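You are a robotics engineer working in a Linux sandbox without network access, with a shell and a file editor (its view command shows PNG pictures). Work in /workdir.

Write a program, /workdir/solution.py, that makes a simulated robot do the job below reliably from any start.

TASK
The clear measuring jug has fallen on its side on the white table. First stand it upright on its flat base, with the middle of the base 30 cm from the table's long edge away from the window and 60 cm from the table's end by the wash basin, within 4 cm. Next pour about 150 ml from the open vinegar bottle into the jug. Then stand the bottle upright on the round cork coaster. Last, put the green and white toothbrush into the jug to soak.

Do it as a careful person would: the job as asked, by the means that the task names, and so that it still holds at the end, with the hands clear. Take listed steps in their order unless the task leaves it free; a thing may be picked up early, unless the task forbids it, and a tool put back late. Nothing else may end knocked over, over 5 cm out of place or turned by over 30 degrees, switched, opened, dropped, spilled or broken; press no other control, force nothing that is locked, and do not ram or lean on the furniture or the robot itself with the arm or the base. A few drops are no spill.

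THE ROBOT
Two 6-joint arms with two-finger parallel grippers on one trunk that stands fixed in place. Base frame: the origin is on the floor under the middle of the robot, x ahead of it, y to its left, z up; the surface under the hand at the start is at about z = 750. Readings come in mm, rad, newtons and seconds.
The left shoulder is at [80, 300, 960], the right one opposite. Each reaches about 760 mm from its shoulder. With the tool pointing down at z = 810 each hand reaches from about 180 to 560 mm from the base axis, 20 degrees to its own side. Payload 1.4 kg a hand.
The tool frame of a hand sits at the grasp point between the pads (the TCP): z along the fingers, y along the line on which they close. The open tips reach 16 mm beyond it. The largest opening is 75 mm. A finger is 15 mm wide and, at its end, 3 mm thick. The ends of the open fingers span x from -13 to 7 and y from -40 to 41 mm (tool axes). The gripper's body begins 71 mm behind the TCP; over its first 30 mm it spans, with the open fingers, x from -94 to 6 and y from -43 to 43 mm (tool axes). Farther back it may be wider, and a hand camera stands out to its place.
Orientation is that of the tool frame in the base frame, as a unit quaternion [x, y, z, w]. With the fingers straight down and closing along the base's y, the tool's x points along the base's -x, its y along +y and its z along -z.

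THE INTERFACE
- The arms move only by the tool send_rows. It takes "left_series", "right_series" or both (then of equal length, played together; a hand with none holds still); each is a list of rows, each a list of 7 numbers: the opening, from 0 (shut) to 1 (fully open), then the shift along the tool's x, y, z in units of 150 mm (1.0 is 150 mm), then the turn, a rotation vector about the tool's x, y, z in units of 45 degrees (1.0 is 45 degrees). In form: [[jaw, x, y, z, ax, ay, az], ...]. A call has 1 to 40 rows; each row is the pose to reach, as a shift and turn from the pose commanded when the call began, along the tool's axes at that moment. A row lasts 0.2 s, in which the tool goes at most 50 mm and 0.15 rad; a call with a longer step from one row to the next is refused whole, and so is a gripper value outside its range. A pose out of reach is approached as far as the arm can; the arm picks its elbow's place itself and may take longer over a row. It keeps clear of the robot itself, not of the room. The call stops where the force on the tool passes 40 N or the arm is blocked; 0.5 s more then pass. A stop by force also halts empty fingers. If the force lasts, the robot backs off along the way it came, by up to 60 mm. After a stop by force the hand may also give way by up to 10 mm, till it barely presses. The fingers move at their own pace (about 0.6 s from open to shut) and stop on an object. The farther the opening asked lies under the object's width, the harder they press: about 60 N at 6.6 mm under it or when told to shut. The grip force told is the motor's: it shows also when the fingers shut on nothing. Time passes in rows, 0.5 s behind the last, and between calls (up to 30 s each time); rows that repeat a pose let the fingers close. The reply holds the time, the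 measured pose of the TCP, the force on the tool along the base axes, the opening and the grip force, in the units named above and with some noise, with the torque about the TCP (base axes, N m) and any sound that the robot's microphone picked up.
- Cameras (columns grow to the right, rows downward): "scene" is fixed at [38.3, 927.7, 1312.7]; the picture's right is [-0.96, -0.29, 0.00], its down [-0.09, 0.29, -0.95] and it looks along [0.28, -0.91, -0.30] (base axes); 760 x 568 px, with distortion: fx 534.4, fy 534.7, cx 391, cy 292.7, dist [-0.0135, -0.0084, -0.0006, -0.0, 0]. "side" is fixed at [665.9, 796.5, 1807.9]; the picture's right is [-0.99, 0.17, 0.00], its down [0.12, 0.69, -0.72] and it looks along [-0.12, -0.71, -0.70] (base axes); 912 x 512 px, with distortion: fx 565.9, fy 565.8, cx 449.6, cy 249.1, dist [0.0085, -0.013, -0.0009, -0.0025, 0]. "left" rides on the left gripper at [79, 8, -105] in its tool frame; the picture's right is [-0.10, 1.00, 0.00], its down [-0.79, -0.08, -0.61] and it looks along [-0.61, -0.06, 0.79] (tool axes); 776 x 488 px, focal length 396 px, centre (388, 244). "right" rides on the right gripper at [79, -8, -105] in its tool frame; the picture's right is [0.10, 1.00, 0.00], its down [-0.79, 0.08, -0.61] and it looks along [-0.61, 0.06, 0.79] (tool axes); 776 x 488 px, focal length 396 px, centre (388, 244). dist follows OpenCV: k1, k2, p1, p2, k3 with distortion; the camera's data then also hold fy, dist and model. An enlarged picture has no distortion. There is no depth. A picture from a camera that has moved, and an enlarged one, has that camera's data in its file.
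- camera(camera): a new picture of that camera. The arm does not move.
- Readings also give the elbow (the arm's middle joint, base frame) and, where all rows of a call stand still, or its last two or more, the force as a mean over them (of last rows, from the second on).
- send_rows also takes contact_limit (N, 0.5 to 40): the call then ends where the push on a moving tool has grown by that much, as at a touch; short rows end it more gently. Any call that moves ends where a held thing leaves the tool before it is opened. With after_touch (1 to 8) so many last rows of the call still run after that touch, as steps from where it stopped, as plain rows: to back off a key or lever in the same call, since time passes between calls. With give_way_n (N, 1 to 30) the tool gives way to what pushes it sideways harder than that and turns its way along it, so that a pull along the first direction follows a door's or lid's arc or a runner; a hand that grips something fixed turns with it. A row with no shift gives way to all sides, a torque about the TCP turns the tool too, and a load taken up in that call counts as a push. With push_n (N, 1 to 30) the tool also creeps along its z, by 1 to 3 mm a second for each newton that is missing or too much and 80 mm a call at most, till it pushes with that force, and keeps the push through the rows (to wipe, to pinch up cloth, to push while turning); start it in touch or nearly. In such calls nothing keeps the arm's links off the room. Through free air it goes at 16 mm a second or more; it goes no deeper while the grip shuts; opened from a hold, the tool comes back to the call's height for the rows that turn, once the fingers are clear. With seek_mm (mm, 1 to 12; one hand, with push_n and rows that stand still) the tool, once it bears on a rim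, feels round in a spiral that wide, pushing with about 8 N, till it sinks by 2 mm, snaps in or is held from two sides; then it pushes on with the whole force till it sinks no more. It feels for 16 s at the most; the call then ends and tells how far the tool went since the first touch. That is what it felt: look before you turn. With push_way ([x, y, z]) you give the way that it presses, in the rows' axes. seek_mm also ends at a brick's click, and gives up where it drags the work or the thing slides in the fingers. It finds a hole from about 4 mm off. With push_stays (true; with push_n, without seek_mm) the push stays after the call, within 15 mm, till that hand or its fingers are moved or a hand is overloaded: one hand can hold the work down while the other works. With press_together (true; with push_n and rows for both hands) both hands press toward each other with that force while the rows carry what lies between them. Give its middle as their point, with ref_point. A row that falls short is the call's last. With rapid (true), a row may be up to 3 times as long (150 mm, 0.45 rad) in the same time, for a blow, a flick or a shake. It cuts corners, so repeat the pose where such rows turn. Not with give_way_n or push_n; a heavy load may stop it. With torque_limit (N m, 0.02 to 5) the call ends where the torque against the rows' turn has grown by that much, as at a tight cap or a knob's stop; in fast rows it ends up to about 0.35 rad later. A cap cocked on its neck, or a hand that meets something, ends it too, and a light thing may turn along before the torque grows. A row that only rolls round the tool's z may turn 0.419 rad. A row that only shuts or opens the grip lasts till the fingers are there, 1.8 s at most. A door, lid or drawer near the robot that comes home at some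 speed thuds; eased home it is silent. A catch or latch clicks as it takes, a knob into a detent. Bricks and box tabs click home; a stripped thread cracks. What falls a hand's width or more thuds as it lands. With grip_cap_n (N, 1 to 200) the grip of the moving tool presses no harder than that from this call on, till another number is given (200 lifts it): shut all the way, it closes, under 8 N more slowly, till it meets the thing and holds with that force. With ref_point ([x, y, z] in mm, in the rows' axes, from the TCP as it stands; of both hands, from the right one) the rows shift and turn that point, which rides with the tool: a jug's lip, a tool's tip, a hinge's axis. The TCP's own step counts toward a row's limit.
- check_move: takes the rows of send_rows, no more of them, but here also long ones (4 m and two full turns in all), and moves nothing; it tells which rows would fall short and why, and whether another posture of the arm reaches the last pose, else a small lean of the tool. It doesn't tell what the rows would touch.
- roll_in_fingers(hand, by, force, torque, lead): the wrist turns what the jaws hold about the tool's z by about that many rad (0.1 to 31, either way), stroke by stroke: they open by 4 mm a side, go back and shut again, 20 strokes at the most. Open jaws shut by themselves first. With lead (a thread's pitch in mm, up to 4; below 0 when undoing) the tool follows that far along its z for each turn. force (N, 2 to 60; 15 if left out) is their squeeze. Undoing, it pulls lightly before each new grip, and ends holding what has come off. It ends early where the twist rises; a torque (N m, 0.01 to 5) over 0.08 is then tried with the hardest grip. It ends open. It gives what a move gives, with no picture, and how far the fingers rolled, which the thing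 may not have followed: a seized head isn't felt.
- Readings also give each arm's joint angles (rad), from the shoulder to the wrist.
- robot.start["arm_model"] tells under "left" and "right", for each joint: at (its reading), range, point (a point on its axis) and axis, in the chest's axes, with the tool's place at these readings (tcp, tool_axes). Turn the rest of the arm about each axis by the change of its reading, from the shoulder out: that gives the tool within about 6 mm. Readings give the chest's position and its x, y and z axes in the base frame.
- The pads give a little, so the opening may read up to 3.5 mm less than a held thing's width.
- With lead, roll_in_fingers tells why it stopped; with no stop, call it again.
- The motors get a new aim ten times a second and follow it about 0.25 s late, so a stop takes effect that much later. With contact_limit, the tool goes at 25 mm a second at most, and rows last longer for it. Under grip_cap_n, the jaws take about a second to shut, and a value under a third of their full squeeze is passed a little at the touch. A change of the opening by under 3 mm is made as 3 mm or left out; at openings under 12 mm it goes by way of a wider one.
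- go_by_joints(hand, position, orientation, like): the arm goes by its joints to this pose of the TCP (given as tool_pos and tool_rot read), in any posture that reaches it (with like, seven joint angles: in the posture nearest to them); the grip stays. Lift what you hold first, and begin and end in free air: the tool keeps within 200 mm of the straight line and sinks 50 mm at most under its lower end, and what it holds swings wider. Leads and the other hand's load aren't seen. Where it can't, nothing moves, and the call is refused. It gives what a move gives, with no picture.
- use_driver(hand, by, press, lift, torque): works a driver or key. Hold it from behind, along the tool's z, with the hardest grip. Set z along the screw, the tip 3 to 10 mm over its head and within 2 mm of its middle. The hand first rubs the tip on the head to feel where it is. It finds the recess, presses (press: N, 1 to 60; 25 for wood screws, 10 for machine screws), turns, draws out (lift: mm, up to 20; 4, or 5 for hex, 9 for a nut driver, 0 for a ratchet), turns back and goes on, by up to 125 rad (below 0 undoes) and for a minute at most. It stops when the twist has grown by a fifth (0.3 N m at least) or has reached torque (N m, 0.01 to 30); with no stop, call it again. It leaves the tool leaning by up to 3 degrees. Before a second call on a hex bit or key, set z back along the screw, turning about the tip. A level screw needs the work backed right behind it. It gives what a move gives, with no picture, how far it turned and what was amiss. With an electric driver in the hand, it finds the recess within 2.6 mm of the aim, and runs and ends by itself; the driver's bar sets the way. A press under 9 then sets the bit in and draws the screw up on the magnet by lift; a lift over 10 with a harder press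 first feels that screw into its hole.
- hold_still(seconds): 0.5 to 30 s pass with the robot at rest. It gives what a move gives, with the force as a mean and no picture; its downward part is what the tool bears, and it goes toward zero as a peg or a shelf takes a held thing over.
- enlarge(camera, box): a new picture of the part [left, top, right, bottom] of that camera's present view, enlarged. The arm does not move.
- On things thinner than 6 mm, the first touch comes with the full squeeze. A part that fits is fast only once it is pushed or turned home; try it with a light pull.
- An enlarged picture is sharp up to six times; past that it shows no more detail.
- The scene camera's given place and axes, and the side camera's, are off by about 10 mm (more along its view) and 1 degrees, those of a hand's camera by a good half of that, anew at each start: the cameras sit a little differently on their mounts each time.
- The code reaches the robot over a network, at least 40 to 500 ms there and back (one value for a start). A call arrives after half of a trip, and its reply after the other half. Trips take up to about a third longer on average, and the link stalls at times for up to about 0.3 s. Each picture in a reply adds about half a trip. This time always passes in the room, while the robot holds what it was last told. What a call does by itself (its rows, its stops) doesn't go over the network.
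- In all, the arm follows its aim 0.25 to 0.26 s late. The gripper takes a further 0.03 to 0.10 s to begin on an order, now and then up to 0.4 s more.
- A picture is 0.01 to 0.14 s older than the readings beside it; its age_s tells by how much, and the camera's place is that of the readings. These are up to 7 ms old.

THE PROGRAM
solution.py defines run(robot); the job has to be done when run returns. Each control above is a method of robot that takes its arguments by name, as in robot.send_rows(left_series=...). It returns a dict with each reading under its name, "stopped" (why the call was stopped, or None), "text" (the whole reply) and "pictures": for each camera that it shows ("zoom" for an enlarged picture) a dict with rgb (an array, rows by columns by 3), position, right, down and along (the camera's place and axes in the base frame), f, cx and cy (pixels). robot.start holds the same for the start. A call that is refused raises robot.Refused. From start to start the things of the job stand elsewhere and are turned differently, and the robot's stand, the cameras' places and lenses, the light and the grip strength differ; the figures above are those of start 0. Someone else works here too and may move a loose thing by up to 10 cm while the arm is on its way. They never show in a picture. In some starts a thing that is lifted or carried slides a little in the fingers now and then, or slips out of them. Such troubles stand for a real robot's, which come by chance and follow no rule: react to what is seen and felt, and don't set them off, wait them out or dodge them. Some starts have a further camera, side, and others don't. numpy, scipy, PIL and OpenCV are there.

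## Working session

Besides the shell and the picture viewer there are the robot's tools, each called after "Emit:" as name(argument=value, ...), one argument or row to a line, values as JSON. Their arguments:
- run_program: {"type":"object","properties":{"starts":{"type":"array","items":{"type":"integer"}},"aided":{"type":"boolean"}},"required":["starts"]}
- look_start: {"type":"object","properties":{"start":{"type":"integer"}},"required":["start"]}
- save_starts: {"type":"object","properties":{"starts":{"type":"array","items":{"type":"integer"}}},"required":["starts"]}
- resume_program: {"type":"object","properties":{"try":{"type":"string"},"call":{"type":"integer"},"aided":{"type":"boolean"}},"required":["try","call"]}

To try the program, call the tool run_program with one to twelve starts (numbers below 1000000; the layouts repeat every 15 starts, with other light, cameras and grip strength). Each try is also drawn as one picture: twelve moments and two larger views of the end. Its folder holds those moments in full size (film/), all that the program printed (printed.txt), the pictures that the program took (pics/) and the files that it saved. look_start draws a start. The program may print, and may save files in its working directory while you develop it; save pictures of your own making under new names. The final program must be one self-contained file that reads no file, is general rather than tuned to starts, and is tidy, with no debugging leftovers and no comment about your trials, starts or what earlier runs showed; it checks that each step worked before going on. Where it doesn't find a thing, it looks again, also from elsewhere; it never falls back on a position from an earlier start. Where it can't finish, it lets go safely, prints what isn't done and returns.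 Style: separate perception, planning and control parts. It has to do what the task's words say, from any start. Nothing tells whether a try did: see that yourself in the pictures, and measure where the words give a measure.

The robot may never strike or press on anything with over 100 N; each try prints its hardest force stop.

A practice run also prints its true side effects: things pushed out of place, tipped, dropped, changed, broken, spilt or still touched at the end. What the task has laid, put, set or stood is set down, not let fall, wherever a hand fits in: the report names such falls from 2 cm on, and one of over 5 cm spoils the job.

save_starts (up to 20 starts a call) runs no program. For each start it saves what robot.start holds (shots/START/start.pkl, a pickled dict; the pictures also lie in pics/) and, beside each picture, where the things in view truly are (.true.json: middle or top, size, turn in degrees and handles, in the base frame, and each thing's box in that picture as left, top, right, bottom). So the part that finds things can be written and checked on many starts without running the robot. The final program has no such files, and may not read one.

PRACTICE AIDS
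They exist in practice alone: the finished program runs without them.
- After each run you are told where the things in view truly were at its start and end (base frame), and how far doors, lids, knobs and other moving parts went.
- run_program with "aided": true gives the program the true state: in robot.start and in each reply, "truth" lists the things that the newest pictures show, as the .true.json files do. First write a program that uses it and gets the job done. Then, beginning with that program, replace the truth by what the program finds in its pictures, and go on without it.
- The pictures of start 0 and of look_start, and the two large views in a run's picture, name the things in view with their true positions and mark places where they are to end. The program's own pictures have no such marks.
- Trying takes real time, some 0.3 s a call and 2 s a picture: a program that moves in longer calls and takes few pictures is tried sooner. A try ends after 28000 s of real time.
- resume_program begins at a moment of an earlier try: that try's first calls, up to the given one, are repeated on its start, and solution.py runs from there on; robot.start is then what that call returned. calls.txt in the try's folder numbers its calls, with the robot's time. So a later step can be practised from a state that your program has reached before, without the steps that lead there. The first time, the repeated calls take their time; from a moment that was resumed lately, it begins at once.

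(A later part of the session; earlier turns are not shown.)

```bash
cd /workdir && sed -n 280,305p src/c_planning.py; cat src/b_things.py
```

```text
        """A layer of points as high as a thing, over where it may stand."""
        return area_grid(TABLE_Z + self.SHAPES[name].HEIGHT, 25.0, self.area(near, 140.0)).reshape(-1, 3)

    def limits(self):
        """Half spaces that keep the arms off the dispenser, the basin and the wall."""
        if self.corner is None:
            return np.array([[1, 0, 0, 660], [0, 1, 0, 800], [0, -1, 0, 560.0]])
        across, along, corner = self.corner[:3, 0], self.corner[:3, 1], self.corner[:3, 3]
        return np.array([[*across, across @ corner + 510], [*along, along @ corner + 150], [*-along, 1250 - along @ corner]])

    def jug_in_place(self):
        jug = self["jug"]
        return jug is not None and is_upright(jug) and np.hypot(*(jug[:3, 3] - self.jug_place)[:2]) < 28

    def bottle_on_coaster(self):
        bottle, coaster = self["bottle"], self["coaster"]
        return bottle is not None and coaster is not None and is_upright(bottle) and distance(bottle, coaster) < 22

    def brush_in_jug(self):
        jug, brush = self["jug"], self["brush"]
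        if jug is None or brush is None or not is_upright(jug):
            return False
        x, y, z = apply(inverse(jug) @ brush, [[Brush.HALF, 0, 0]])[0]
        return np.hypot(x, y) < Jug.BASE_RADIUS and z < 25 and abs(brush[2, 0]) > 0.5


# --------------------------------------------------------------------------------------
# Perception: finding the things
# --------------------------------------------------------------------------------------

WORK_AREA = ((150.0, 760.0), (-620.0, 660.0))       # the part of the table that is searched


def curve(points):
    """The middles and directions of the pieces of a line through points (..., n, 3)."""
    return (points[..., 1:, :] + points[..., :-1, :]) / 2, np.diff(points, axis=-2)


def ring(radius, z, count):
    return curve(heading(np.linspace(0, 2 * np.pi, count + 1)) * np.reshape(radius, (-1, 1)) + [0, 0, z])


def front(eye, radius, z, count):
    """The part of a ring that faces the eyes (n, 3)."""
    angles = np.arctan2(eye[:, 1], eye[:, 0])[:, None] + np.linspace(-1.25, 1.25, count + 1)
    return curve(heading(angles) * radius + [0, 0, z])


def flanks(eye, lower, upper, count):
    """The two outlines of a cone between two (radius, height), as seen from eyes (n, 3)."""
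    (r0, z0), (r1, z1) = lower, upper
    at_eye = r0 + (r1 - r0) / (z1 - z0) * (eye[:, 2] - z0)
    spread = np.arccos(np.clip(at_eye / (np.hypot(eye[:, 0], eye[:, 1]) + 1e-6), -1, 1))
    radii, heights = np.linspace(r0, r1, count + 1)[:, None], np.linspace(z0, z1, count + 1)[:, None]
    return [curve(heading(np.arctan2(eye[:, 1], eye[:, 0]) + s * spread)[:, None] * radii + heights * UP) for s in (-1, 1)]


def jug_body(eye, n):
    return [ring(Jug.RIM_RADIUS, Jug.HEIGHT, 3 * n), ring(Jug.BASE_RADIUS - 1, 2, 3 * n),
            *flanks(eye, (Jug.radius(6), 6), (Jug.radius(130), 130), 3 * n // 2)]


def jug_outline(eye, n):
    angle = np.linspace(-np.pi, np.pi, 4 * n + 1)
    rim = Jug.RIM_RADIUS + Jug.SPOUT * np.exp(-((np.abs(angle) - np.pi) / 0.31) ** 2)
    bar = np.linspace(Jug.HANDLE[-1], Jug.HANDLE[-3], n + 1)
    across = unit(np.cross(bar - eye[:, None], UP) * Jug.HANDLE_HALF) * Jug.HANDLE_HALF
    return [curve(heading(angle) * rim[:, None] + [0, 0, Jug.HEIGHT]), curve(bar + across), curve(bar - across),
            *jug_body(eye, n)[1:]]


def bottle_outline(eye, n):
    lines = [front(eye, Bottle.RADIUS, z, n) for z in Bottle.LABEL] + [front(eye, Bottle.RADIUS - 2, 2, n)]
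    lines += [ring(Bottle.RING_RADIUS, Bottle.RING_Z + z, n) for z in (-2.5, 2.5)] + [ring(Bottle.LIP_RADIUS, Bottle.HEIGHT, n)]
    return lines + flanks(eye, (Bottle.RADIUS, 10), (Bottle.RADIUS, 128), 2 * n) + flanks(eye, (30.3, 145), (17.7, 180), n)


def coaster_outline(eye, n):
    return [ring(Coaster.RADIUS, Coaster.HEIGHT - 1, 6 * n)]


def brush_outline(eye, n):
    x = np.linspace(-Brush.HALF + 4, Brush.HALF - 4, 3 * n + 1)
    line = x[:, None] * [1, 0, 0]
    across = unit(np.cross(eye[:, None] - line, [1, 0, 0])) * np.interp(x, Brush.STATIONS, Brush.RADII)[:, None]
    return [curve(line + across), curve(line - across)]


def edge_support(view, outline, poses, blur_mm=0.0, detail=10):
    """For each pose and each point of the outline, how well the picture has an edge along it there."""
    relative = inverse(view.pose) @ poses
    lines = outline(inverse(relative)[:, :3, 3], detail)
    points, ways = (np.concatenate([np.broadcast_to(line[k], (len(poses),) + line[k].shape[-2:]) for line in lines], 1)
                    .astype(np.float32) for k in (0, 1))
    relative = relative.astype(np.float32)
    points, ways = apply(relative, points), ways @ np.swapaxes(relative[:, :3, :3], 1, 2)
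    u, v = (ways[..., k] * points[..., 2] - points[..., k] * ways[..., 2] for k in (0, 1))
    pixels = view.local(points)
    field = lookup(view.edges(blur_mm * view.f / max(np.median(points[:, 0, 2]), 100)), pixels)
    return (field[..., 0] * (u * u - v * v) + field[..., 1] * 2 * u * v) / (u * u + v * v + 1e-9), pixels


def edge_score(views, outline, poses, blur_mm=0.0, detail=10):
    return sum(edge_support(view, outline, poses, blur_mm, detail)[0].mean(1) for view in views)


def merit(views, outline, poses, blur_mm=0.0, detail=10, clutter=0.25):
    """For each pose, the outline's support beyond what clutter would give its visible part."""
    found = [edge_support(view, outline, poses, blur_mm, detail) for view in views]
    return sum((support - clutter * lookup(view.mask, pixels)).mean(1) for view, (support, pixels) in zip(views, found))


def evidence(views, outline, T):
    """For each point of the outline: its support summed over the views, and how many of them see it."""
    total = seen = 0.0
    for view in views:
        support, pixels = edge_support(view, outline, T[None])
        total, seen = total + support[0], seen + lookup(view.mask, pixels)[0]
    return total, seen


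def agreement(views, outline, T):
    """The mean support of the outline where it is in view, and how many whole views of it that makes."""
    total, seen = evidence(views, outline, T)
    return total.mean() / (seen.mean() + 1e-6), seen.mean()


def confidence(views, outline, T):
    """High only if every line of the outline is supported, and in several views."""
    cuts = np.cumsum([points.shape[-2] for points, _ in outline(np.ones((1, 3)), 10)])[:-1]
    total, seen = (np.array([part.mean() for part in np.split(values, cuts)]) for values in evidence(views, outline, T))
    return np.exp(np.log(np.maximum(total / (seen + 1), 0.02)).mean())


def fit_outline(views, outline, *start, **options):
    return fit_pose(functools.partial(edge_score, views, outline), *start, **options)


def fit_pose(rate, start, spread, pivot, blurs=(4, 3, 2, 1.4, 1, 0.7, 0, 0), axes=np.eye(3), trust=0.004):
    """The pose near start that rate(poses, blur) scores highest.

    Spread is that of its turn about the pivot and of its shift, along the axes; trust is the start's weight.
    """
    rng, spread, samples = np.random.default_rng(0), np.asarray(spread, float), 120
    middle = apply(start, [pivot])[0]

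    def moved(x):
        x = x * spread
        return pose(turn(x[..., :3] @ axes.T), middle + x[..., 3:] @ axes.T) @ shift(-middle) @ start

    mean, shape = np.zeros(6), np.eye(6)
    for blur_mm in np.repeat(blurs, 2):
        x = mean + rng.normal(size=(samples, 6)) @ np.linalg.cholesky(shape).T
        x[0] = mean
        score = rate(moved(x), blur_mm)
        best = x[np.argsort(-score + trust * abs(score.max()) * (x ** 2).sum(1))[:samples // 8]]
        shape = 0.3 * shape + 0.7 * (best - mean).T @ (best - mean) / len(best) + 1e-5 * np.eye(6)
        mean = best.mean(0)
    return moved(mean)


def area_grid(z, step, area):
    """A level grid of points (n, m, 3) over an area, given by its bounds in x and in y."""
    return np.stack(np.meshgrid(*(np.arange(a, b, step) for a, b in area), [z], indexing="ij"), -1)[:, :, 0]


def colour_share(views, name, points):
    """In what share of the views that see them the points have that colour; one view alone counts less."""
    total = seen = 0.0
    for view in views:
        pixels = view.project(points)
        total, seen = total + lookup(view.colour(name), pixels), seen + lookup(view.mask, pixels).astype(np.float32)
    return total / (seen + 0.3)


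def peaks(score, points, count, apart):
    """Indices of the highest scores whose points lie apart."""
    score, points, found = score.ravel().copy(), points.reshape(score.size, -1), []
    while len(found) < count and np.isfinite(score.max()):
        found.append(int(score.argmax()))
        score[np.linalg.norm(points - points[found[-1]], axis=1) < apart] = -np.inf
    return found


def viewing(views, point, radius):
    """The views that show something of a ball round the point."""
    probes = point + radius * np.vstack([np.eye(3), -np.eye(3), np.zeros((1, 3))])
    return [view for view in views if view.sees(probes).sum() >= 2]


def best_fit(views, outline, starts, spread, pivot, least):
    """Fit from several starts. The best pose, if its outline is supported well enough."""
    fits = []
    for start in starts:
        useful = viewing(views, apply(start, [pivot])[0], 50)
        if useful:
            T = fit_outline(useful, outline, start, spread, pivot)
            support, seen = agreement(useful, outline, T)
            if support > least and seen > 1.2:
                fits.append(T)
    return max(fits, key=lambda T: confidence(views, outline, T), default=None)


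def label_score(views, poses, blur_mm=0.0):
    """For each pose of the bottle, how much bluer the picture is just inside its label's outline than just outside."""
    score = 0.0
    for view, sign in itertools.product(views, (1, -1)):
        relative, inset = inverse(view.pose) @ poses, sign * (2.0 + blur_mm)
        eye, radius, (low, high) = inverse(relative)[:, :3, 3], Bottle.RADIUS, Bottle.LABEL + np.array([inset, -inset])
        lines = [front(eye, radius, z, 10) for z in (low, high)] + flanks(eye, (radius - inset, low), (radius - inset, high), 10)
        points = apply(relative, np.concatenate([points for points, _ in lines], 1))
        score = score + sign * lookup(view.colour("blue"), view.local(points)).mean(1)
    return score


def fit_hold(views, outline, tool, held, tries):
    """A held thing's pose. Besides its last hold, so many ways in which it may have slid between the pads are tried."""
    def rate(poses, blur_mm=0.0, detail=10):
        edges = merit(views, outline, poses, blur_mm, detail, clutter=0.1 if blur_mm else 0.25)
        return edges + (0.5 * label_score(views, poses, blur_mm) if outline is bottle_outline else 0)

    slides = np.array(list(itertools.product(np.arange(-36, 37, 4), [0], np.arange(-28, 29, 4), np.arange(-30, 31, 6))))
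    poses = tool @ pose(about(1, slides[:, 3] / 120), slides[:, :3]) @ held
    not_downward = np.linalg.norm(slides[:, :3], axis=1) + slides[:, :3] @ tool[2, :3]
    doubt = 0.0004 * np.linalg.norm(slides, axis=1) + 0.0015 * not_downward
    best = peaks(rate(poses, 1.4, 6) - doubt, slides, tries, 10) if tries else []
    fits = np.array([fit_pose(rate, T, [0.03, 0.04, 0.03, 3, 3, 3], inverse(held)[:3, 3], (2, 1.4, 1, 0.7, 0, 0),
                              tool[:3, :3], trust=0.02) for T in [tool @ held, *poses[best]]])
    return fits[np.argmax(rate(fits) - np.r_[0, doubt[best]])]


def find_table_corner(views):
    """Pose of the corner between the near long edge and the left end, x across the table; None if unclear."""
    def line(axis, offsets, along):
        slopes = np.radians(np.arange(-6, 6.01, 0.2))
        grid = np.stack(np.meshgrid(offsets, along, [TABLE_Z], indexing="ij"), -1)[:, :, 0][..., [axis, 1 - axis, 2]]
        total, seen = np.zeros((2,) + grid.shape[:2], np.float32)
        for view in views:
            pixels = view.project(grid)
            way = unit(view.project(grid + np.eye(3)[1 - axis]) - pixels)
            field = lookup(view.edges(1.4), pixels)
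            total += field[..., 0] * (way[..., 0] ** 2 - way[..., 1] ** 2) + field[..., 1] * 2 * way.prod(-1)
            seen += lookup(view.mask, pixels)
        evidence = total / (seen + 0.7)
        rows = np.arange(len(offsets))[:, None] + slopes[:, None, None] * (along - along.mean()) / (offsets[1] - offsets[0])
        score = lookup(evidence, np.stack(np.broadcast_arrays(np.arange(len(along)), rows), -1)).mean(-1)
        k, i = np.unravel_index(score.argmax(), score.shape)
        return offsets[i] - slopes[k] * along.mean(), slopes[k], score[k, i]

    x0, dx, front = line(0, np.arange(80, 400, 1.0), np.arange(-200, 620, 5.0))
    y0, dy, end = line(1, np.arange(380, 850, 1.0), x0 + np.arange(10, 400, 5.0))
    if min(front, end) < 0.15 or abs(dx + dy) > 0.04:
        return None
    x = (x0 + dx * y0) / (1 - dx * dy)
    return pose(about(2, -dx), [x, y0 + dy * x, TABLE_Z])


def find_coaster(views, area):
    grid = area_grid(TABLE_Z + Coaster.HEIGHT, 4.0, area)
    radius = 4.0 * np.hypot(*np.mgrid[-16:17, -16:17])
    inner, outer = (radius > Bottle.RADIUS) & (radius < Coaster.RADIUS - 3), (radius > Coaster.RADIUS + 4) & (radius < 66)
    score = cv2.filter2D(colour_share(views, "cork", grid), -1, inner / inner.sum() - 0.7 * outer / outer.sum())
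    if score.max() < 0.35:
        return None
    start = shift(grid.reshape(-1, 3)[score.argmax()] - [0, 0, Coaster.HEIGHT])
    return best_fit(views, coaster_outline, [start], [0, 0, 0, 4, 4, 0], (0, 0, 0), 0.15)


def find_bottle(views, area):
    """The standing bottle, by its blue neck ring and label and then by its outline."""
    grid = area_grid(TABLE_Z + Coaster.HEIGHT / 2, 2.0, area)
    radius = 2.0 * np.hypot(*np.mgrid[-19:20, -19:20])
    band, disc = np.abs(radius - Bottle.RING_RADIUS + 1) < 2, radius < Bottle.RADIUS + 3
    neck = cv2.filter2D(colour_share(views, "blue", grid + Bottle.RING_Z * UP), -1, band / band.sum())
    label = sum(cv2.filter2D(colour_share(views, "blue", grid + z * UP), -1, disc / disc.sum()) for z in (25, 70, 115))
    score = neck * np.minimum(label, 0.15)
    if score.max() < 0.003:
        return None
    starts = shift(grid.reshape(-1, 3)[[k for k in peaks(score, grid, 8, 25) if score.ravel()[k] > 0.1 * score.max()]])
    starts = starts[np.argsort(-edge_score(views, bottle_outline, starts, 2.0))[:2]]
    return best_fit(views, bottle_outline, starts, [0, 0, 0, 4, 4, 2], (0, 0, 120), 0.25)


def lying_jug(middle, yaw, roll=0.0):
    """Poses of the jug on its side with its mouth toward yaw; at roll 0 the handle points down."""
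    R = about(2, yaw) @ about(1, np.pi / 2 - Jug.TAPER) @ about(2, roll)
    return pose(R, middle) @ shift([0, 0, -Jug.HEIGHT / 2])


def jug_candidates(views, places, poses_at, count):
    """The most promising of the poses (places, ways, 4, 4) that poses_at gives."""
    total, seen = np.zeros((len(places), poses_at(places[:1]).shape[1])), np.zeros(len(places))
    for view in views:
        shown = view.sees(places[:, None] + circle(50, 0, 6)).mean(1)
        for part in np.array_split(np.nonzero(shown > 0.3)[0], 24):
            if len(part):
                poses = poses_at(places[part]).reshape(-1, 4, 4)
                total[part] += edge_score([view], jug_body, poses, 4.0, 4).reshape(len(part), -1)
                seen[part] += shown[part]
    score = total / (seen[:, None] + 1.5)
    best = np.argsort(-score.max(1))[:600]
    poses = poses_at(places[best]).reshape(-1, 4, 4)
    return poses[peaks(score[best], apply(poses, [[0, 0, 0], [0, 0, Jug.HEIGHT]]), count, 45)]


def find_jug(views, area):
    """The jug, lying or standing."""
    pivot, yaws = (0, 0, Jug.HEIGHT / 2), np.radians(np.arange(0, 360, 12))
    places = area_grid(TABLE_Z + Jug.radius(pivot[2]) + 2, 10.0, area).reshape(-1, 3)
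    lying = jug_candidates(views, places, lambda p: lying_jug(p[:, None], yaws), 6)
    places = area_grid(TABLE_Z + pivot[2], 6.0, area).reshape(-1, 3)
    standing = jug_candidates(views, places, lambda p: shift(p[:, None] - pivot), 3)
    fits = [best_fit(views, jug_body, lying, [0.03, 0.03, 0.08, 6, 6, 2.5], pivot, 0.25),
            best_fit(views, jug_body, standing, [0, 0, 0, 5, 5, 0], pivot, 0.25)]
    fits = [T for T in fits if T is not None]
    return turned_jug(views, max(fits, key=lambda T: confidence(views, jug_body, T))) if fits else None


def turned_jug(views, body):
    """The jug turned about its axis to where its handle and spout are seen."""
    pivot = (0, 0, Jug.HEIGHT / 2)
    views = viewing(views, apply(body, [pivot])[0], 70)
    poses = body @ pose(about(2, np.radians(np.arange(0, 360, 3))))
    poses = poses[apply(poses, Jug.HANDLE)[..., 2].min(1) > TABLE_Z - 2]
    start = poses[edge_score(views, jug_outline, poses, 1.5).argmax()]
    spread = [0, 0, 0.03, 1.5, 1.5, 0] if is_upright(body) else [0.015] * 3 + [1.5] * 3
    return fit_outline(views, jug_outline, start, spread, pivot, (1.4, 1, 0.7, 0, 0))


def find_brush(views, area):
    """The lying brush, by its green grip; the head is on the side where the outline goes on."""
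    grid = area_grid(TABLE_Z + Brush.AXIS_Z, 2.0, area)
    share, offsets = colour_share(views, "green", grid), 2.0 * np.moveaxis(np.mgrid[-22:23, -22:23], 0, -1)
    yaws, scores = np.radians(np.arange(0, 180, 7.5)), []
    for yaw in yaws:
        along, across = np.abs(np.moveaxis(offsets @ about(2, yaw)[:2, :2], -1, 0))
        inner, outer = (along < 29) & (across < 4.5), (along < 40) & (across > 10) & (across < 16)
        scores.append(cv2.filter2D(share, -1, inner / inner.sum() - 1.5 * outer / outer.sum()))
    best, yaw = np.max(scores, 0), yaws[np.argmax(scores, 0)]
    starts = [pose(about(2, yaw.ravel()[k] + flip), grid.reshape(-1, 3)[k]) @ shift(-Brush.GRIP)
              for k in peaks(best, grid, 2, 60) if best.ravel()[k] > 0.35 for flip in (0, np.pi)]
    T = best_fit(views, brush_outline, starts, [0, 0, 0.05, 1.5, 1.5, 1], Brush.GRIP, 0.25)
    return slide_to_grip(views, T) if T is not None and head_lead(views, T) > 0.06 else None


def head_lead(views, T):
    """By how much the lying brush fits the pictures better than it does with its head at the other end."""
    start = T @ pose(about(2, np.pi), Brush.GRIP) @ shift(-Brush.GRIP)
    other = fit_outline(views, brush_outline, start, [0, 0, 0.03, 1.5, 1.5, 1], Brush.GRIP, (2, 1.4, 1, 0.7, 0, 0))
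    return merit(views, brush_outline, np.array([T, other])) @ [1, -1]


def slide_to_grip(views, T, reach=15):
    """The brush's pose, slid along its length to where its green grip is seen."""
    x = np.arange(-Brush.HALF - reach, reach + 10, 1.0)
    share = colour_share(views, "green", apply(T, x[:, None] * [1, 0, 0]))
    slides = np.arange(-reach, reach + 0.1, 0.5)
    inside = np.abs(x - slides[:, None] - Brush.GRIP[0]) < np.ptp(Brush.GREEN) / 2
    score = inside @ (share - 0.4 * share.max()) - 0.01 * np.abs(slides)
    return T @ shift([slides[score.argmax()], 0, 0])


def find_dipped_brush(views, jug):
    """The brush where it stands on the jug's floor and leans on the rim, by its green grip."""
    feet = np.vstack([circle(radius, Jug.FLOOR + 4, count) for radius, count in ((18, 12), (32, 24), (43, 36))])
    along = unit(feet[:, None] - circle(Jug.RIM_RADIUS - 8, Jug.HEIGHT, 72))
    x = np.linspace(*Brush.GREEN, 8)[:, None] - Brush.HALF
    share = colour_share(views, "green", apply(jug, feet[:, None, None] + x * along[..., None, :])).mean(-1)
    i, j = np.unravel_index(share.argmax(), share.shape)
    if share[i, j] < 0.52:
        return None
    R = tool_axes(along[i, j], np.cross(along[i, j], [1, 0, 0])) @ about(1, -np.pi / 2)
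    return jug @ pose(R, feet[i]) @ shift([-Brush.HALF, 0, 0])


def find_sprayer(views, area):
    """The spray bottle, by its green nozzle, trigger and collar."""
    grid, yaws = area_grid(TABLE_Z, 4.0, area), np.radians(np.arange(0, 360, 10))
    layers = [blur(colour_share(views, "green", grid + z * UP), 1.0) for _, _, z in Sprayer.GREEN]
    cells = np.moveaxis(np.indices(grid.shape[:2]), 0, -1)
    score = np.array([sum(lookup(layer, (cells + offset[:2] / 4.0)[..., ::-1])
                          for layer, offset in zip(layers, Sprayer.GREEN @ about(2, yaw).T)) for yaw in yaws])
    k, i, j = np.unravel_index(score.argmax(), score.shape)
    return pose(about(2, yaws[k]), grid[i, j]) if score.max() > 0.4 * len(layers) else None
```

```bash
cd /workdir && cat src/a_geometry.py; cat src/b_perception.py
```

```text
"""Stand the measuring jug up, pour vinegar into it, put the bottle on the coaster, soak the toothbrush.

Lengths are in mm, angles in rad, poses are 4 x 4 matrices in the base frame.
The parts are: geometry and shapes, perception, planning, control, and the job itself.
"""
import collections
import contextlib
import copy
import functools
import itertools

import cv2
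import numpy as np
from scipy.spatial import cKDTree
from scipy.spatial.transform import Rotation

# ======================================================================================
# Geometry and shapes
# ======================================================================================

TABLE_Z = 750.0
UP = np.array([0.0, 0.0, 1.0])
SIDES = ("left", "right")
JOINTS = [0, 1, 3, 4, 5, 6]          # the third of the seven readings is a fixed joint
STIFFNESS = np.array([80, 80, 80, 10, 10, 10.0])      # of the joints, in N m per rad
MAX_OPENING = 75.0
FROM_LONG_EDGE, FROM_END, AMOUNT_ML = 300.0, 600.0, 150.0


def unit(v):
    v = np.asarray(v, float)
    return v / (np.linalg.norm(v, axis=-1, keepdims=True) + 1e-12)


def turn(vector):
    """Rotation matrices of rotation vectors."""
    vector = np.asarray(vector, float)
    return Rotation.from_rotvec(vector.reshape(-1, 3)).as_matrix().reshape(vector.shape + (3,))


def turn_of(matrix):
    """Rotation vectors of rotation matrices or poses."""
    return Rotation.from_matrix(matrix[..., :3, :3].reshape(-1, 3, 3)).as_rotvec().reshape(matrix.shape[:-2] + (3,))


def about(axis, angle):
    """Rotation matrices about the x (0), y (1) or z (2) axis."""
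    angle = np.asarray(angle, float)
    i, j = (axis + 1) % 3, (axis + 2) % 3
    R = np.zeros(angle.shape + (3, 3))
    R[..., axis, axis] = 1
    R[..., i, i] = R[..., j, j] = np.cos(angle)
    R[..., j, i] = np.sin(angle)
    R[..., i, j] = -np.sin(angle)
    return R


def pose(R=np.eye(3), p=(0, 0, 0)):
    R, p = np.asarray(R, float), np.asarray(p, float)
    T = np.zeros(np.broadcast_shapes(R.shape[:-2], p.shape[:-1]) + (4, 4))
    T[..., :3, :3], T[..., :3, 3], T[..., 3, 3] = R, p, 1
    return T


def shift(p):
    return pose(p=p)


def inverse(T):
    R = np.swapaxes(T[..., :3, :3], -1, -2)
    return pose(R, -(R @ T[..., :3, 3:])[..., 0])


def apply(T, points):
    """Points (..., n, 3) moved by poses (..., 4, 4)."""
    return np.asarray(points, float) @ np.swapaxes(T[..., :3, :3], -1, -2) + T[..., None, :3, 3]


def tool_axes(z, y):
    """The tool's orientation with the fingers along z, closing along y."""
    z, y = np.broadcast_arrays(unit(z), unit(y))
    return np.stack([np.cross(y, z), y, z], -1)


def heading(angle):
    angle = np.asarray(angle, float)
    return np.stack([np.cos(angle), np.sin(angle), np.zeros_like(angle)], -1)


def between(A, B, count):
    """Poses on the straight way from A to B, both included."""
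    s = np.linspace(0, 1, count)[:, None]
    R = A[:3, :3] @ turn(s * turn_of(inverse(A) @ B))
    return pose(R, A[:3, 3] + s * (B[:3, 3] - A[:3, 3]))


def tilt_of(T):
    return np.arccos(np.clip(T[..., 2, 2], -1, 1))


def is_upright(T):
    return tilt_of(T) < 0.3


def distance(A, B):
    return np.linalg.norm(A[..., :3, 3] - B[..., :3, 3], axis=-1)


def circle(radius, z, count=24):
    return heading(np.linspace(0, 2 * np.pi, count, endpoint=False)) * radius + [0, 0, z]


def lathe(heights, radii, step):
    """Points about one step apart on a surface of revolution."""
    levels = np.linspace(heights[0], heights[-1], int((heights[-1] - heights[0]) / step) + 2)
    rings = [(np.interp(z, heights, radii), z) for z in levels]
    return np.vstack([circle(r, z, max(4, int(2 * np.pi * r / step) + 1)) for r, z in rings])


class Jug:
    """Frame: origin in the middle of the base, z toward the mouth, x toward the handle."""
    HEIGHT, BASE_RADIUS, RIM_RADIUS, WALL, FLOOR, SPOUT = 145.0, 50.0, 60.0, 1.8, 3.0, 12.0
    TAPER = (RIM_RADIUS - BASE_RADIUS) / HEIGHT
    HANDLE = np.array([[58, 0, 129], [78, 0, 130], [91, 0, 126], [96, 0, 112], [93, 0, 70], [90, 0, 28.0]])
    HANDLE_HALF = np.array([4.5, 9.0, 4.5])

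    @classmethod
    def radius(cls, z):
        return cls.BASE_RADIUS + cls.TAPER * z

    @classmethod
    def points(cls, step=8.0):
        body = lathe([0, cls.HEIGHT], [cls.BASE_RADIUS, cls.RIM_RADIUS], step)
        bar = np.vstack([np.linspace(a, b, int(np.linalg.norm(b - a) / step) + 2)
                         for a, b in zip(cls.HANDLE[:-1], cls.HANDLE[1:])])
        side = [0, cls.HANDLE_HALF[1], 0]
        return np.vstack([body, bar + side, bar - side, [[-cls.RIM_RADIUS - cls.SPOUT, 0, cls.HEIGHT]]])


class Bottle:
    """Frame: origin in the middle of the base, z toward the mouth."""
    HEIGHTS, RADII = [0, 130, 143, 180, 200, 233], [33, 33, 31, 18, 15, 15]
    HEIGHT, RADIUS, RING_Z, RING_RADIUS, LIP_RADIUS, LABEL = 233.0, 32.7, 214.0, 16.0, 13.0, (16.0, 123.0)

    @classmethod
    def points(cls, step=8.0):
        return lathe(cls.HEIGHTS, cls.RADII, step)


class Brush:
    """Frame: origin in the middle of its length on the line of its handle, x toward the head."""
    HALF, GREEN, AXIS_Z = 95.0, (-67.0, -3.0), 5.0
    GRIP = np.array([np.mean(GREEN), 0, 0])
    STATIONS, RADII = [-95, -70, -5, 15, 55, 68, 95], [5, 7, 6, 4, 3.5, 6, 6]

    @classmethod
    def points(cls, step=8.0):
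        return lathe([-cls.HALF, cls.HALF], [5, 5], step)[:, [2, 0, 1]]


class Sprayer:
    """Frame: origin in the middle of the base, the nozzle toward -x."""
    HEIGHT = 275.0
    GREEN = np.array([[-51, 0, 260], [-49, 0, 248], [-42, 0, 225], [-38, 0, 208], [2, 0, 212], [2, 0, 202.0]])

    @classmethod
    def points(cls, step=8.0):
        body = lathe([0, 125, 190], [47, 47, 24], step) * [1, 0.7, 1]
        head = np.array(list(itertools.product(np.arange(-60, 54, step), (-14, 14), np.arange(196, 276, step))))
        return np.vstack([body, head])


class Coaster:
    """Frame: origin in the middle of its underside."""
    RADIUS, HEIGHT = 50.0, 6.0

    @classmethod
    def points(cls, step=8.0):
        return lathe([cls.HEIGHT - 1, cls.HEIGHT], [cls.RADIUS, cls.RADIUS], step)


class Kinematics:
    """One arm: a yaw, three pitch joints, a wrist yaw and a roll."""

    def __init__(self, model, chest):
        q = np.array(model["at"])[JOINTS]
        point, axis = np.array(model["point"])[JOINTS] + chest, np.array(model["axis"])[JOINTS]
        self.low, self.high = np.array(model["range"])[JOINTS].T
        self.sign = np.sign(axis[0, 2])
        self.base = np.array([point[0, 0], point[0, 1], point[1, 2]])
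        forearm = point[3] - point[2]
        wrist = point[4] + axis[4] * ((point[5] - point[4]) @ axis[4])
        self.bend = np.arctan2(np.hypot(*forearm[:2]), forearm[2]) - q[1] - q[2]
        self.links = [np.linalg.norm(v) for v in (point[1] - self.base, point[2] - point[1], forearm, wrist - point[3])]
        self.tip = np.array(model["tool_axes"]) @ (np.array(model["tcp"]) + chest - wrist)

    def chain(self, q):
        """The shoulder, elbow, forearm's end and wrist (..., 4, 3), the wrist link's axes, and the tool's pose."""
        q = np.asarray(q, float)
        yaw, pitch = self.sign * q[..., 0], q[..., 1] + q[..., 2] + q[..., 3]
        slope = np.stack([np.full_like(yaw, np.pi / 2), q[..., 1], q[..., 1] + q[..., 2] + self.bend, pitch], -1)
        steps = np.sin(slope)[..., None] * heading(yaw)[..., None, :] + np.cos(slope)[..., None] * UP
        points = self.base + np.cumsum(steps * np.array(self.links)[:, None], axis=-2)
        link = about(2, yaw) @ about(1, pitch)
        R = link @ about(0, self.sign * (q[..., 4] - np.pi / 2)) @ about(2, self.sign * q[..., 5])
        return points, link, pose(R, points[..., 3, :] + R @ self.tip)

    def forward(self, q):
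        return self.chain(q)[2]

    def inverse(self, T):
        """Joint angles for tool poses, and how far they stay from any limit (below 0: out of reach)."""
        shoulder, upper, fore, last = self.links
        wrist = T[..., :3, 3] - T[..., :3, :3] @ self.tip - self.base
        yaw = np.arctan2(wrist[..., 1], wrist[..., 0])
        R = about(2, -yaw) @ T[..., :3, :3]
        pitch = np.mod(np.arctan2(R[..., 0, 2], R[..., 2, 2]) + np.pi / 2, 2 * np.pi) - np.pi / 2
        out = np.hypot(wrist[..., 0], wrist[..., 1]) - shoulder - last * np.sin(pitch)
        high = wrist[..., 2] - last * np.cos(pitch)
        elbow = np.arccos(np.clip((out ** 2 + high ** 2 - upper ** 2 - fore ** 2) / (2 * upper * fore), -1, 1))
        lift = np.arctan2(out, high) - np.arctan2(fore * np.sin(elbow), upper + fore * np.cos(elbow))
        q = np.stack([self.sign * yaw, lift, elbow - self.bend, pitch - lift - elbow + self.bend,
                      np.pi / 2 - self.sign * np.arcsin(np.clip(R[..., 1, 2], -1, 1)),
                      self.sign * np.arctan2(R[..., 1, 0], R[..., 1, 1])], -1)
        return q, self.slack(q)

    def slack(self, q):
        return np.minimum(np.minimum(q - self.low, self.high - q).min(-1), q[..., 2] + self.bend - 0.3)


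# ======================================================================================
# Perception: pictures, and where the cameras and hands truly are
# ======================================================================================

FINGERTIP = np.array([5.0, 39.5, 16.0])          # outermost point of an open finger, as its camera sees it


def blur(image, sigma):
    return cv2.GaussianBlur(image, (0, 0), sigma)


def lookup(image, uv):
    """Values of an image at pixels (..., 2); zero outside it."""
    count = uv.size // 2
    flat = np.zeros((-(-count // 4096) * 4096, 2), np.float32)
    flat[:count] = uv.reshape(-1, 2)
    values = cv2.remap(image, flat.reshape(-1, 4096, 2), None, cv2.INTER_LINEAR)
    return values.reshape(len(flat), -1)[:count].reshape(uv.shape[:-1] + image.shape[2:])


class View:
    """A picture of a hand's camera, with the arm's state when it was taken."""
    DERIVED = {}                              # the images made from pictures most lately

    def __init__(self, picture, side, q, opening, load, whole=None):
        self.rgb = picture["rgb"]
        self.f, self.centre = picture["f"], np.array([picture["cx"], picture["cy"]]) - 0.5
        self.side, self.q, self.opening, self.load = side, q, opening, load
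        self.whole = whole                    # the view that this one is an enlarged part of
        self.own_pose = self.expected = None
        self.mask = np.ones(self.rgb.shape[:2], np.uint8)       # not hidden by the robot
        self.bare = np.ones_like(self.mask)                     # not hidden by a known thing
        self.texture = None

    def forget(self):
        self.rgb = self.mask = self.bare = None

    @property
    def pose(self):
        return (self.whole or self).own_pose

    @property
    def position(self):
        return self.pose[:3, 3]

    def as_felt(self, T):
        """A pose seen in this view, moved by the view's own error: where the arm must aim to meet it."""
        view = self.whole or self
        return view.expected @ inverse(view.pose) @ T

    def local(self, points):
        return self.centre + self.f * points[..., :2] / np.maximum(points[..., 2:], 1.0)

    def project(self, points):
        return self.local((np.asarray(points, float) - self.position) @ self.pose[:3, :3])

    def rays(self, uv):
        """Directions through pixels, in the camera's axes."""
        xy = (np.asarray(uv, float) - self.centre) / self.f
        return np.concatenate([xy, np.ones(xy.shape[:-1] + (1,))], -1)

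    def sees(self, points):
        return lookup(self.mask, self.project(points)) > 0

    def hide(self, points, margin, mask=None):
        """Take the outline of points, given in the camera's axes, out of the usable picture."""
        mask, points = self.mask if mask is None else mask, points[points[:, 2] > 15]
        if len(points) >= 3:
            hull = cv2.convexHull(np.clip(self.local(points), -2e4, 2e4).astype(np.int32))
            cv2.fillConvexPoly(mask, hull, 0)
            cv2.polylines(mask, [hull], True, 0, max(1, int(2 * margin * self.f)))

    def derived(self, name, make):
        image = View.DERIVED.pop((self, name), None)
        View.DERIVED[self, name] = image = make() if image is None else image
        if len(View.DERIVED) > 44:
            del View.DERIVED[next(iter(View.DERIVED))]
        return image

    @property
    def grey(self):
        return self.derived("grey", lambda: np.log(self.rgb.astype(np.float32).mean(2) + 4))

    def edges(self, sigma=0.0):
        """Strength and doubled direction of sharp edges, spread over about sigma pixels."""
        level = int(np.clip(np.round(2 * np.log2(max(sigma, 0.7))), -1, 9))
        if level >= 0:
            return self.derived(("edges", level), lambda: blur(self.edges(), 2 ** (level / 2)))

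        def make():
            fine = blur(self.grey, 0.8) - blur(self.grey, 4.0)
            gx, gy = cv2.Sobel(fine, cv2.CV_32F, 1, 0), cv2.Sobel(fine, cv2.CV_32F, 0, 1)
            xx, yy, xy = blur(gx * gx, 1.0), blur(gy * gy, 1.0), blur(gx * gy, 1.0)
            grain = 6 * np.median((xx + yy)[self.mask > 0]) + 1e-4
            return np.dstack([yy - xx, -2 * xy]) * (self.mask / (xx + yy + grain))[..., None]
        return self.derived("edges", make)

    def colour(self, name):
        """How surely each pixel is green, blue or cork, from 0 to 1, with the table taken as white."""
        def make():
            red, green, blue = np.moveaxis(self.tint() - (self.whole or self).white(), -1, 0)
            value = {"green": (green - np.maximum(red, blue) - 0.06) / 0.12,
                     "blue": (blue - np.maximum(red + 0.06, green) - 0.10) / 0.20,
                     "cork": np.minimum(red - blue - 0.33, 2 * (red - green - 0.12)) / 0.15}[name]
            return (np.clip(value, 0, 1) * self.mask).astype(np.float32)
        return self.derived(name, make)

    def tint(self):
        light = np.log(blur(self.rgb.astype(np.float32), 0.8) + 10)
        return light - light.mean(2, keepdims=True)

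    def white(self):
        bright = (self.mask > 0) & (self.grey >= np.median(self.grey[self.mask > 0]))
        return np.median(self.tint()[bright][::7], axis=0)


def hand_outlines(opening):
    """Convex pieces of a hand that its camera can see, in the tool frame."""
    gap = opening / 2
    pieces = [np.array(list(itertools.product((-96, 8), (-gap - 24, gap + 24), (-90, -64))), float)]
    for s in (-1, 1):
        tip = [(x, s * (gap + y), 14) for x in (-9, 7) for y in (0, 4)]
        pieces.append(np.array(tip + [(x, s * (gap + y), -66) for x in (-96, 8) for y in (0, 24)], float))
    return pieces


def find_fingertips(views):
    """Pixels of the two open fingertips, from pictures with differing backgrounds; None if they are unclear."""
    image = blur(np.max([v.grey - np.median(v.grey[:200]) for v in views], axis=0), 1.0)
    rows, columns = image.shape
    level = cv2.threshold(np.clip(image * 80 + 200, 0, 255).astype(np.uint8), 0, 1, cv2.THRESH_OTSU)[0]
    labels = cv2.connectedComponents((image * 80 + 200 < level).astype(np.uint8))[1]
    tips = []
    for left, right in ((int(0.2 * columns), columns // 2), (columns // 2, int(0.8 * columns))):
        part = labels[:, left:right]
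        counts = np.bincount(part[int(0.55 * rows):int(0.8 * rows)].ravel(), minlength=2)
        v, u = np.nonzero(part == 1 + np.argmax(counts[1:]))
        if len(v) < 2000 or not 0.25 * rows < v.min() < 0.6 * rows:
            return None
        tips.append([left + u[v <= v.min() + 3].mean(), v.min()])
    return np.array(tips)


class TableTexture:
    """The faint mottle of the table top in one view, laid out on a grid over the table."""
    STEP, PATCH = 2.0, 44
    ORIGIN = np.array([40.0, -800.0])
    GRID = np.stack(np.meshgrid(np.arange(40, 1040, STEP), np.arange(-800, 900, STEP), [TABLE_Z], indexing="ij"), -1)[:, :, 0]

    def __init__(self, view):
        self.pose = view.pose.copy()
        smooth = blur(view.grey, 2.0)
        steep = np.hypot(cv2.Sobel(smooth, cv2.CV_32F, 1, 0), cv2.Sobel(smooth, cv2.CV_32F, 0, 1)) / 8
        plain = cv2.erode(((steep < 0.009) & (view.mask * view.bare > 0)).astype(np.uint8), np.ones((5, 5)))
        uv = view.project(self.GRID)
        near = np.linalg.norm(self.GRID - view.position, axis=-1) < min(750, 4 * (view.position[2] - TABLE_Z))
        valid = ((lookup(plain.astype(np.float32), uv) > 0.99) & near).astype(np.float32)
        image = lookup(blur(view.grey, max(0.7, 0.6 * view.f / (view.position[2] - TABLE_Z))), uv)
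        for _ in range(2):
            image = (image - blur(image * valid, 4) / (blur(valid, 4) + 1e-6)) * valid
        image = np.clip(blur(image, 0.9) / (blur(valid, 0.9) + 1e-6) * valid / 0.008, -1, 1)
        self.image, self.valid = np.round(127 * image).astype(np.int8), valid.astype(np.uint8)

    def plain_share(self, points):
        """What share of each set of points (..., n, 3) was seen as bare table."""
        cells = np.clip(((points[..., :2] - self.ORIGIN) / self.STEP).round().astype(int), 0, np.array(self.valid.shape) - 1)
        return self.valid[cells[..., 0], cells[..., 1]].mean(-1)

    def match(self, other, reach, most=36):
        """Pairs of table points (n, 2, 3) that show the same spot here and in the other view."""
        size, wide = self.PATCH, int(reach / self.STEP)
        mine, theirs = self.image.astype(np.float32), other.image.astype(np.float32)
        shared = cv2.blur(np.float32(self.valid * other.valid), (size, size), anchor=(0, 0))
        corners = np.argwhere(shared[wide:-wide - size:20, wide:-wide - size:20] > 0.55) * 20 + wide
        pairs = []
        for i, j in corners[np.unique(np.linspace(0, len(corners) - 1, min(most, len(corners))).astype(int))]:
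            here = np.s_[i:i + size, j:j + size]
            score = cv2.matchTemplate(theirs[i - wide:i + size + wide, j - wide:j + size + wide], mine[here], cv2.TM_CCORR)
            a, b = np.unravel_index(score.argmax(), score.shape)
            there = np.s_[i + a - wide:i + a - wide + size, j + b - wide:j + b - wide + size]
            energy = np.sqrt((mine[here] ** 2).sum() * (theirs[there] ** 2).sum())
            if min(a, b) < 1 or max(a, b) >= 2 * wide or score[a, b] < 0.22 * energy:
                continue
            fine = [0.5 * (s[0] - s[2]) / (s[0] - 2 * s[1] + s[2] - 1e-12) for s in (score[a - 1:a + 2, b], score[a, b - 1:b + 2])]
            weight = (self.valid[here] * other.valid[there])[..., None] + 1e-6
            point = (self.GRID[here] * weight).sum((0, 1)) / weight.sum()
            pairs.append([point, point + self.STEP * np.array([a - wide + fine[0], b - wide + fine[1], 0])])
        if len(pairs) < 5:
            return None
        pairs = np.array(pairs)
        model, good = cv2.estimateAffine2D(pairs[:, 0, :2].copy(), pairs[:, 1, :2].copy(), ransacReprojThreshold=2.0)
        if model is None or good.sum() < max(5, 0.35 * len(pairs)) or np.abs(model[:, :2] - np.eye(2)).max() > 0.15:
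            return None
        return pairs[good.ravel() > 0]


def gravity_torques(kinematics, q, load):
    """Rough torques (N m) of the arm's own weight and a load (kg, at the TCP) about its joints."""
    def energy(q):
        points, link, T = kinematics.chain(q)
        hand = T[..., 2, 3] + T[..., 2, :3] @ [-39, 0, -106]
        return points[..., 2] @ [0.5, 1.35, 0.75, 0.4] + 0.7 * hand + load * T[..., 2, 3]
    return np.stack([energy(q - 1e-3 * e) - energy(q + 1e-3 * e) for e in np.eye(6)], -1) * 9.81e-3 / 2e-3


class Calibration:
    """Fits the joints' offsets, sag and play and the cameras' mounts to what the pictures have in common."""
    # per arm: joint offsets (6), sag per N m (6), play (6), mount turn (3) and shift (3), base shift (3)
    MEAN = np.r_[0, 0, 0, 0.03, 0, 0, np.zeros(21)]
    SPREAD = np.r_[0.015, 0.015, 0.015, 0.04, 0.02, 0.02, 1e-6, 0.001, 0.002, 0.01, 0.01, 0.01,
                   1e-6, 0.003, 1e-6, 0.01, 0.01, 0.005, [0.008] * 3, [4.0] * 3, [2.0] * 3]
    VIEW_SPREAD = np.r_[[0.006] * 3, [1.6] * 3]

    def __init__(self, kinematics, mounts):
        self.kinematics, self.mounts = kinematics, mounts
        self.parameters = {side: self.MEAN.copy() for side in SIDES}
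        self.views, self.errors, self.matches, self.fingertips = [], [], {}, {}

    def joint_error(self, side, q, load=0.0, p=None):
        p = self.parameters[side] if p is None else p
        torque = gravity_torques(self.kinematics[side], q, load)
        return p[:6] + p[6:12] * torque + p[12:18] * np.tanh(torque / [1, 0.8, 0.8, 0.08, 0.06, 0.015])

    def tool(self, side, q, load=0.0, p=None):
        """The tool's true pose at these joint readings."""
        p = self.parameters[side] if p is None else p
        return shift(p[24:27]) @ self.kinematics[side].forward(q + self.joint_error(side, q, load, p))

    def readings(self, side, T, load=0.0):
        """The joint readings at which the tool truly has these poses."""
        q = self.kinematics[side].inverse(shift(-self.parameters[side][24:27]) @ T)[0]
        return q - self.joint_error(side, q - self.parameters[side][:6], load)

    def mount(self, side, p=None):
        p = self.parameters[side] if p is None else p
        return self.mounts[side] @ pose(turn(p[18:21]), p[21:24])

    def place(self, view, error=np.zeros(6)):
        view.expected = self.tool(view.side, view.q, view.load) @ self.mount(view.side)
        view.own_pose = pose(turn(error[:3]) @ view.expected[:3, :3], view.expected[:3, 3] + error[3:])

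    def add(self, view):
        self.place(view)
        self.views.append(view)
        self.errors.append(np.zeros(6))
        if len(self.views) > 24:
            self.views[-25].forget()

    def texture(self, i):
        view = self.views[i]
        if view.texture is None or view.rgb is not None and np.abs((view.texture.pose - view.pose) * [400, 400, 400, 1]).max() > 2:
            view.texture = TableTexture(view)
        return view.texture

    def connect(self, i, reach, partners=4):
        """Match one view with those that it overlaps most, of both arms. Returns how many matched."""
        mine = self.texture(i)
        overlap = np.array([(mine.valid[::4, ::4] * v.texture.valid[::4, ::4]).sum(dtype=int) if j != i and v.texture else 0
                            for j, v in enumerate(self.views)])
        order = [j for j in np.argsort(-overlap) if overlap[j] > 250]
        across = [j for j in order if self.views[j].side != self.views[i].side][:1]
        found = 0
        for j in dict.fromkeys(across + order[:2 * partners]):
            theirs = self.texture(j)
            pairs = mine.match(theirs, reach)
            if pairs is not None:
                self.matches.pop((j, i), None)
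                self.matches[i, j] = (apply(inverse(mine.pose), pairs[:, 0]), apply(inverse(theirs.pose), pairs[:, 1]))
                found += 1
            if found >= partners:
                break
        return found

    def register(self, reaches=(60, 30, 8)):
        """Match all views with each other, ever more narrowly, and fit."""
        for reach in reaches:
            self.matches = {}
            for i in range(len(self.views)):
                self.texture(i)
            for i in range(len(self.views)):
                self.connect(i, reach)
            self.solve()

    def solve(self, rounds=6):
        """Gauss-Newton on the arms' parameters and each view's own error, in units of their spreads."""
        size, count = len(self.MEAN), len(self.views)
        for step in range(rounds):
            x = np.concatenate([(self.parameters[s] - self.MEAN) / self.SPREAD for s in SIDES] +
                               [e / self.VIEW_SPREAD for e in self.errors])
            H, g = np.eye(len(x)), x.copy()
            moves = self.pose_derivatives()
            for (i, j), rays in self.matches.items():
                (a, da), (b, db) = (self.table_points(self.views[k], r) for k, r in zip((i, j), rays))
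                noise = 0.8 * np.sqrt(max(1, len(a) / 8))
                weight = 1 / (noise ** 2 * (1 + ((a - b) ** 2).sum(1) / (1.5 + 60 / 4 ** step) ** 2))
                J = np.concatenate([da, -db], -1)
                chain = np.vstack([moves[i], moves[j]])
                used = np.nonzero(chain.any(0))[0]
                chain = chain[:, used]
                H[np.ix_(used, used)] += chain.T @ np.einsum("n,nki,nkj->ij", weight, J, J) @ chain
                g[used] += chain.T @ np.einsum("n,nki,nk->i", weight, J, a - b)
            for side, (view, tips) in self.fingertips.items():
                def miss(p):
                    local = apply(inverse(self.mount(side, p)), FINGERTIP * [[1, -1, 1], [1, 1, 1]])
                    return (view.local(local) - tips).ravel() / 1.5
                p, part = self.parameters[side], np.arange(size) + size * SIDES.index(side)
                J = np.stack([(miss(p + 0.01 * d) - miss(p)) / 0.01 for d in np.diag(self.SPREAD)], -1)
                H[np.ix_(part, part)] += J.T @ J
                g[part] += J.T @ miss(p)
            x = x - np.linalg.solve(H, g)
            for k, side in enumerate(SIDES):
                self.parameters[side] = self.MEAN + self.SPREAD * x[k * size:(k + 1) * size]
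            self.errors = list(x[2 * size:].reshape(count, 6) * self.VIEW_SPREAD)
            for view, error in zip(self.views, self.errors):
                self.place(view, error)

    def pose_derivatives(self):
        """How each view's camera turns and shifts with each unknown: (views, 6, unknowns)."""
        size, count = len(self.MEAN), len(self.views)
        moves = np.zeros((count, 6, 2 * size + 6 * count))
        for i in range(count):
            moves[i, :, 2 * size + 6 * i:2 * size + 6 * i + 6] = np.diag(self.VIEW_SPREAD)
        for k, side in enumerate(SIDES):
            which = [i for i, v in enumerate(self.views) if v.side == side]
            if not which:
                continue
            q, load = (np.array([getattr(self.views[i], name) for i in which]) for name in ("q", "load"))
            steps = self.parameters[side] + np.vstack([np.zeros(size), 0.01 * np.diag(self.SPREAD)])
            now, *changed = [self.tool(side, q, load, p) @ self.mount(side, p) for p in steps]
            for n, T in enumerate(changed):
                moves[which, :, k * size + n] = np.c_[turn_of(T @ inverse(now)), T[:, :3, 3] - now[:, :3, 3]] / 0.01
        return moves

    @staticmethod
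    def table_points(view, rays):
        """Where rays meet the table (n, 2), and how that changes as the camera turns and shifts (n, 2, 6)."""
        d = rays @ view.pose[:3, :3].T
        d = d * (TABLE_Z - view.position[2]) / d[:, 2:]
        onto = np.eye(3)[:2] - d[:, :2, None] / d[:, 2:, None] * UP
        return view.position[:2] + d[:, :2], np.concatenate([np.cross(d[:, None], onto), onto], -1)
```

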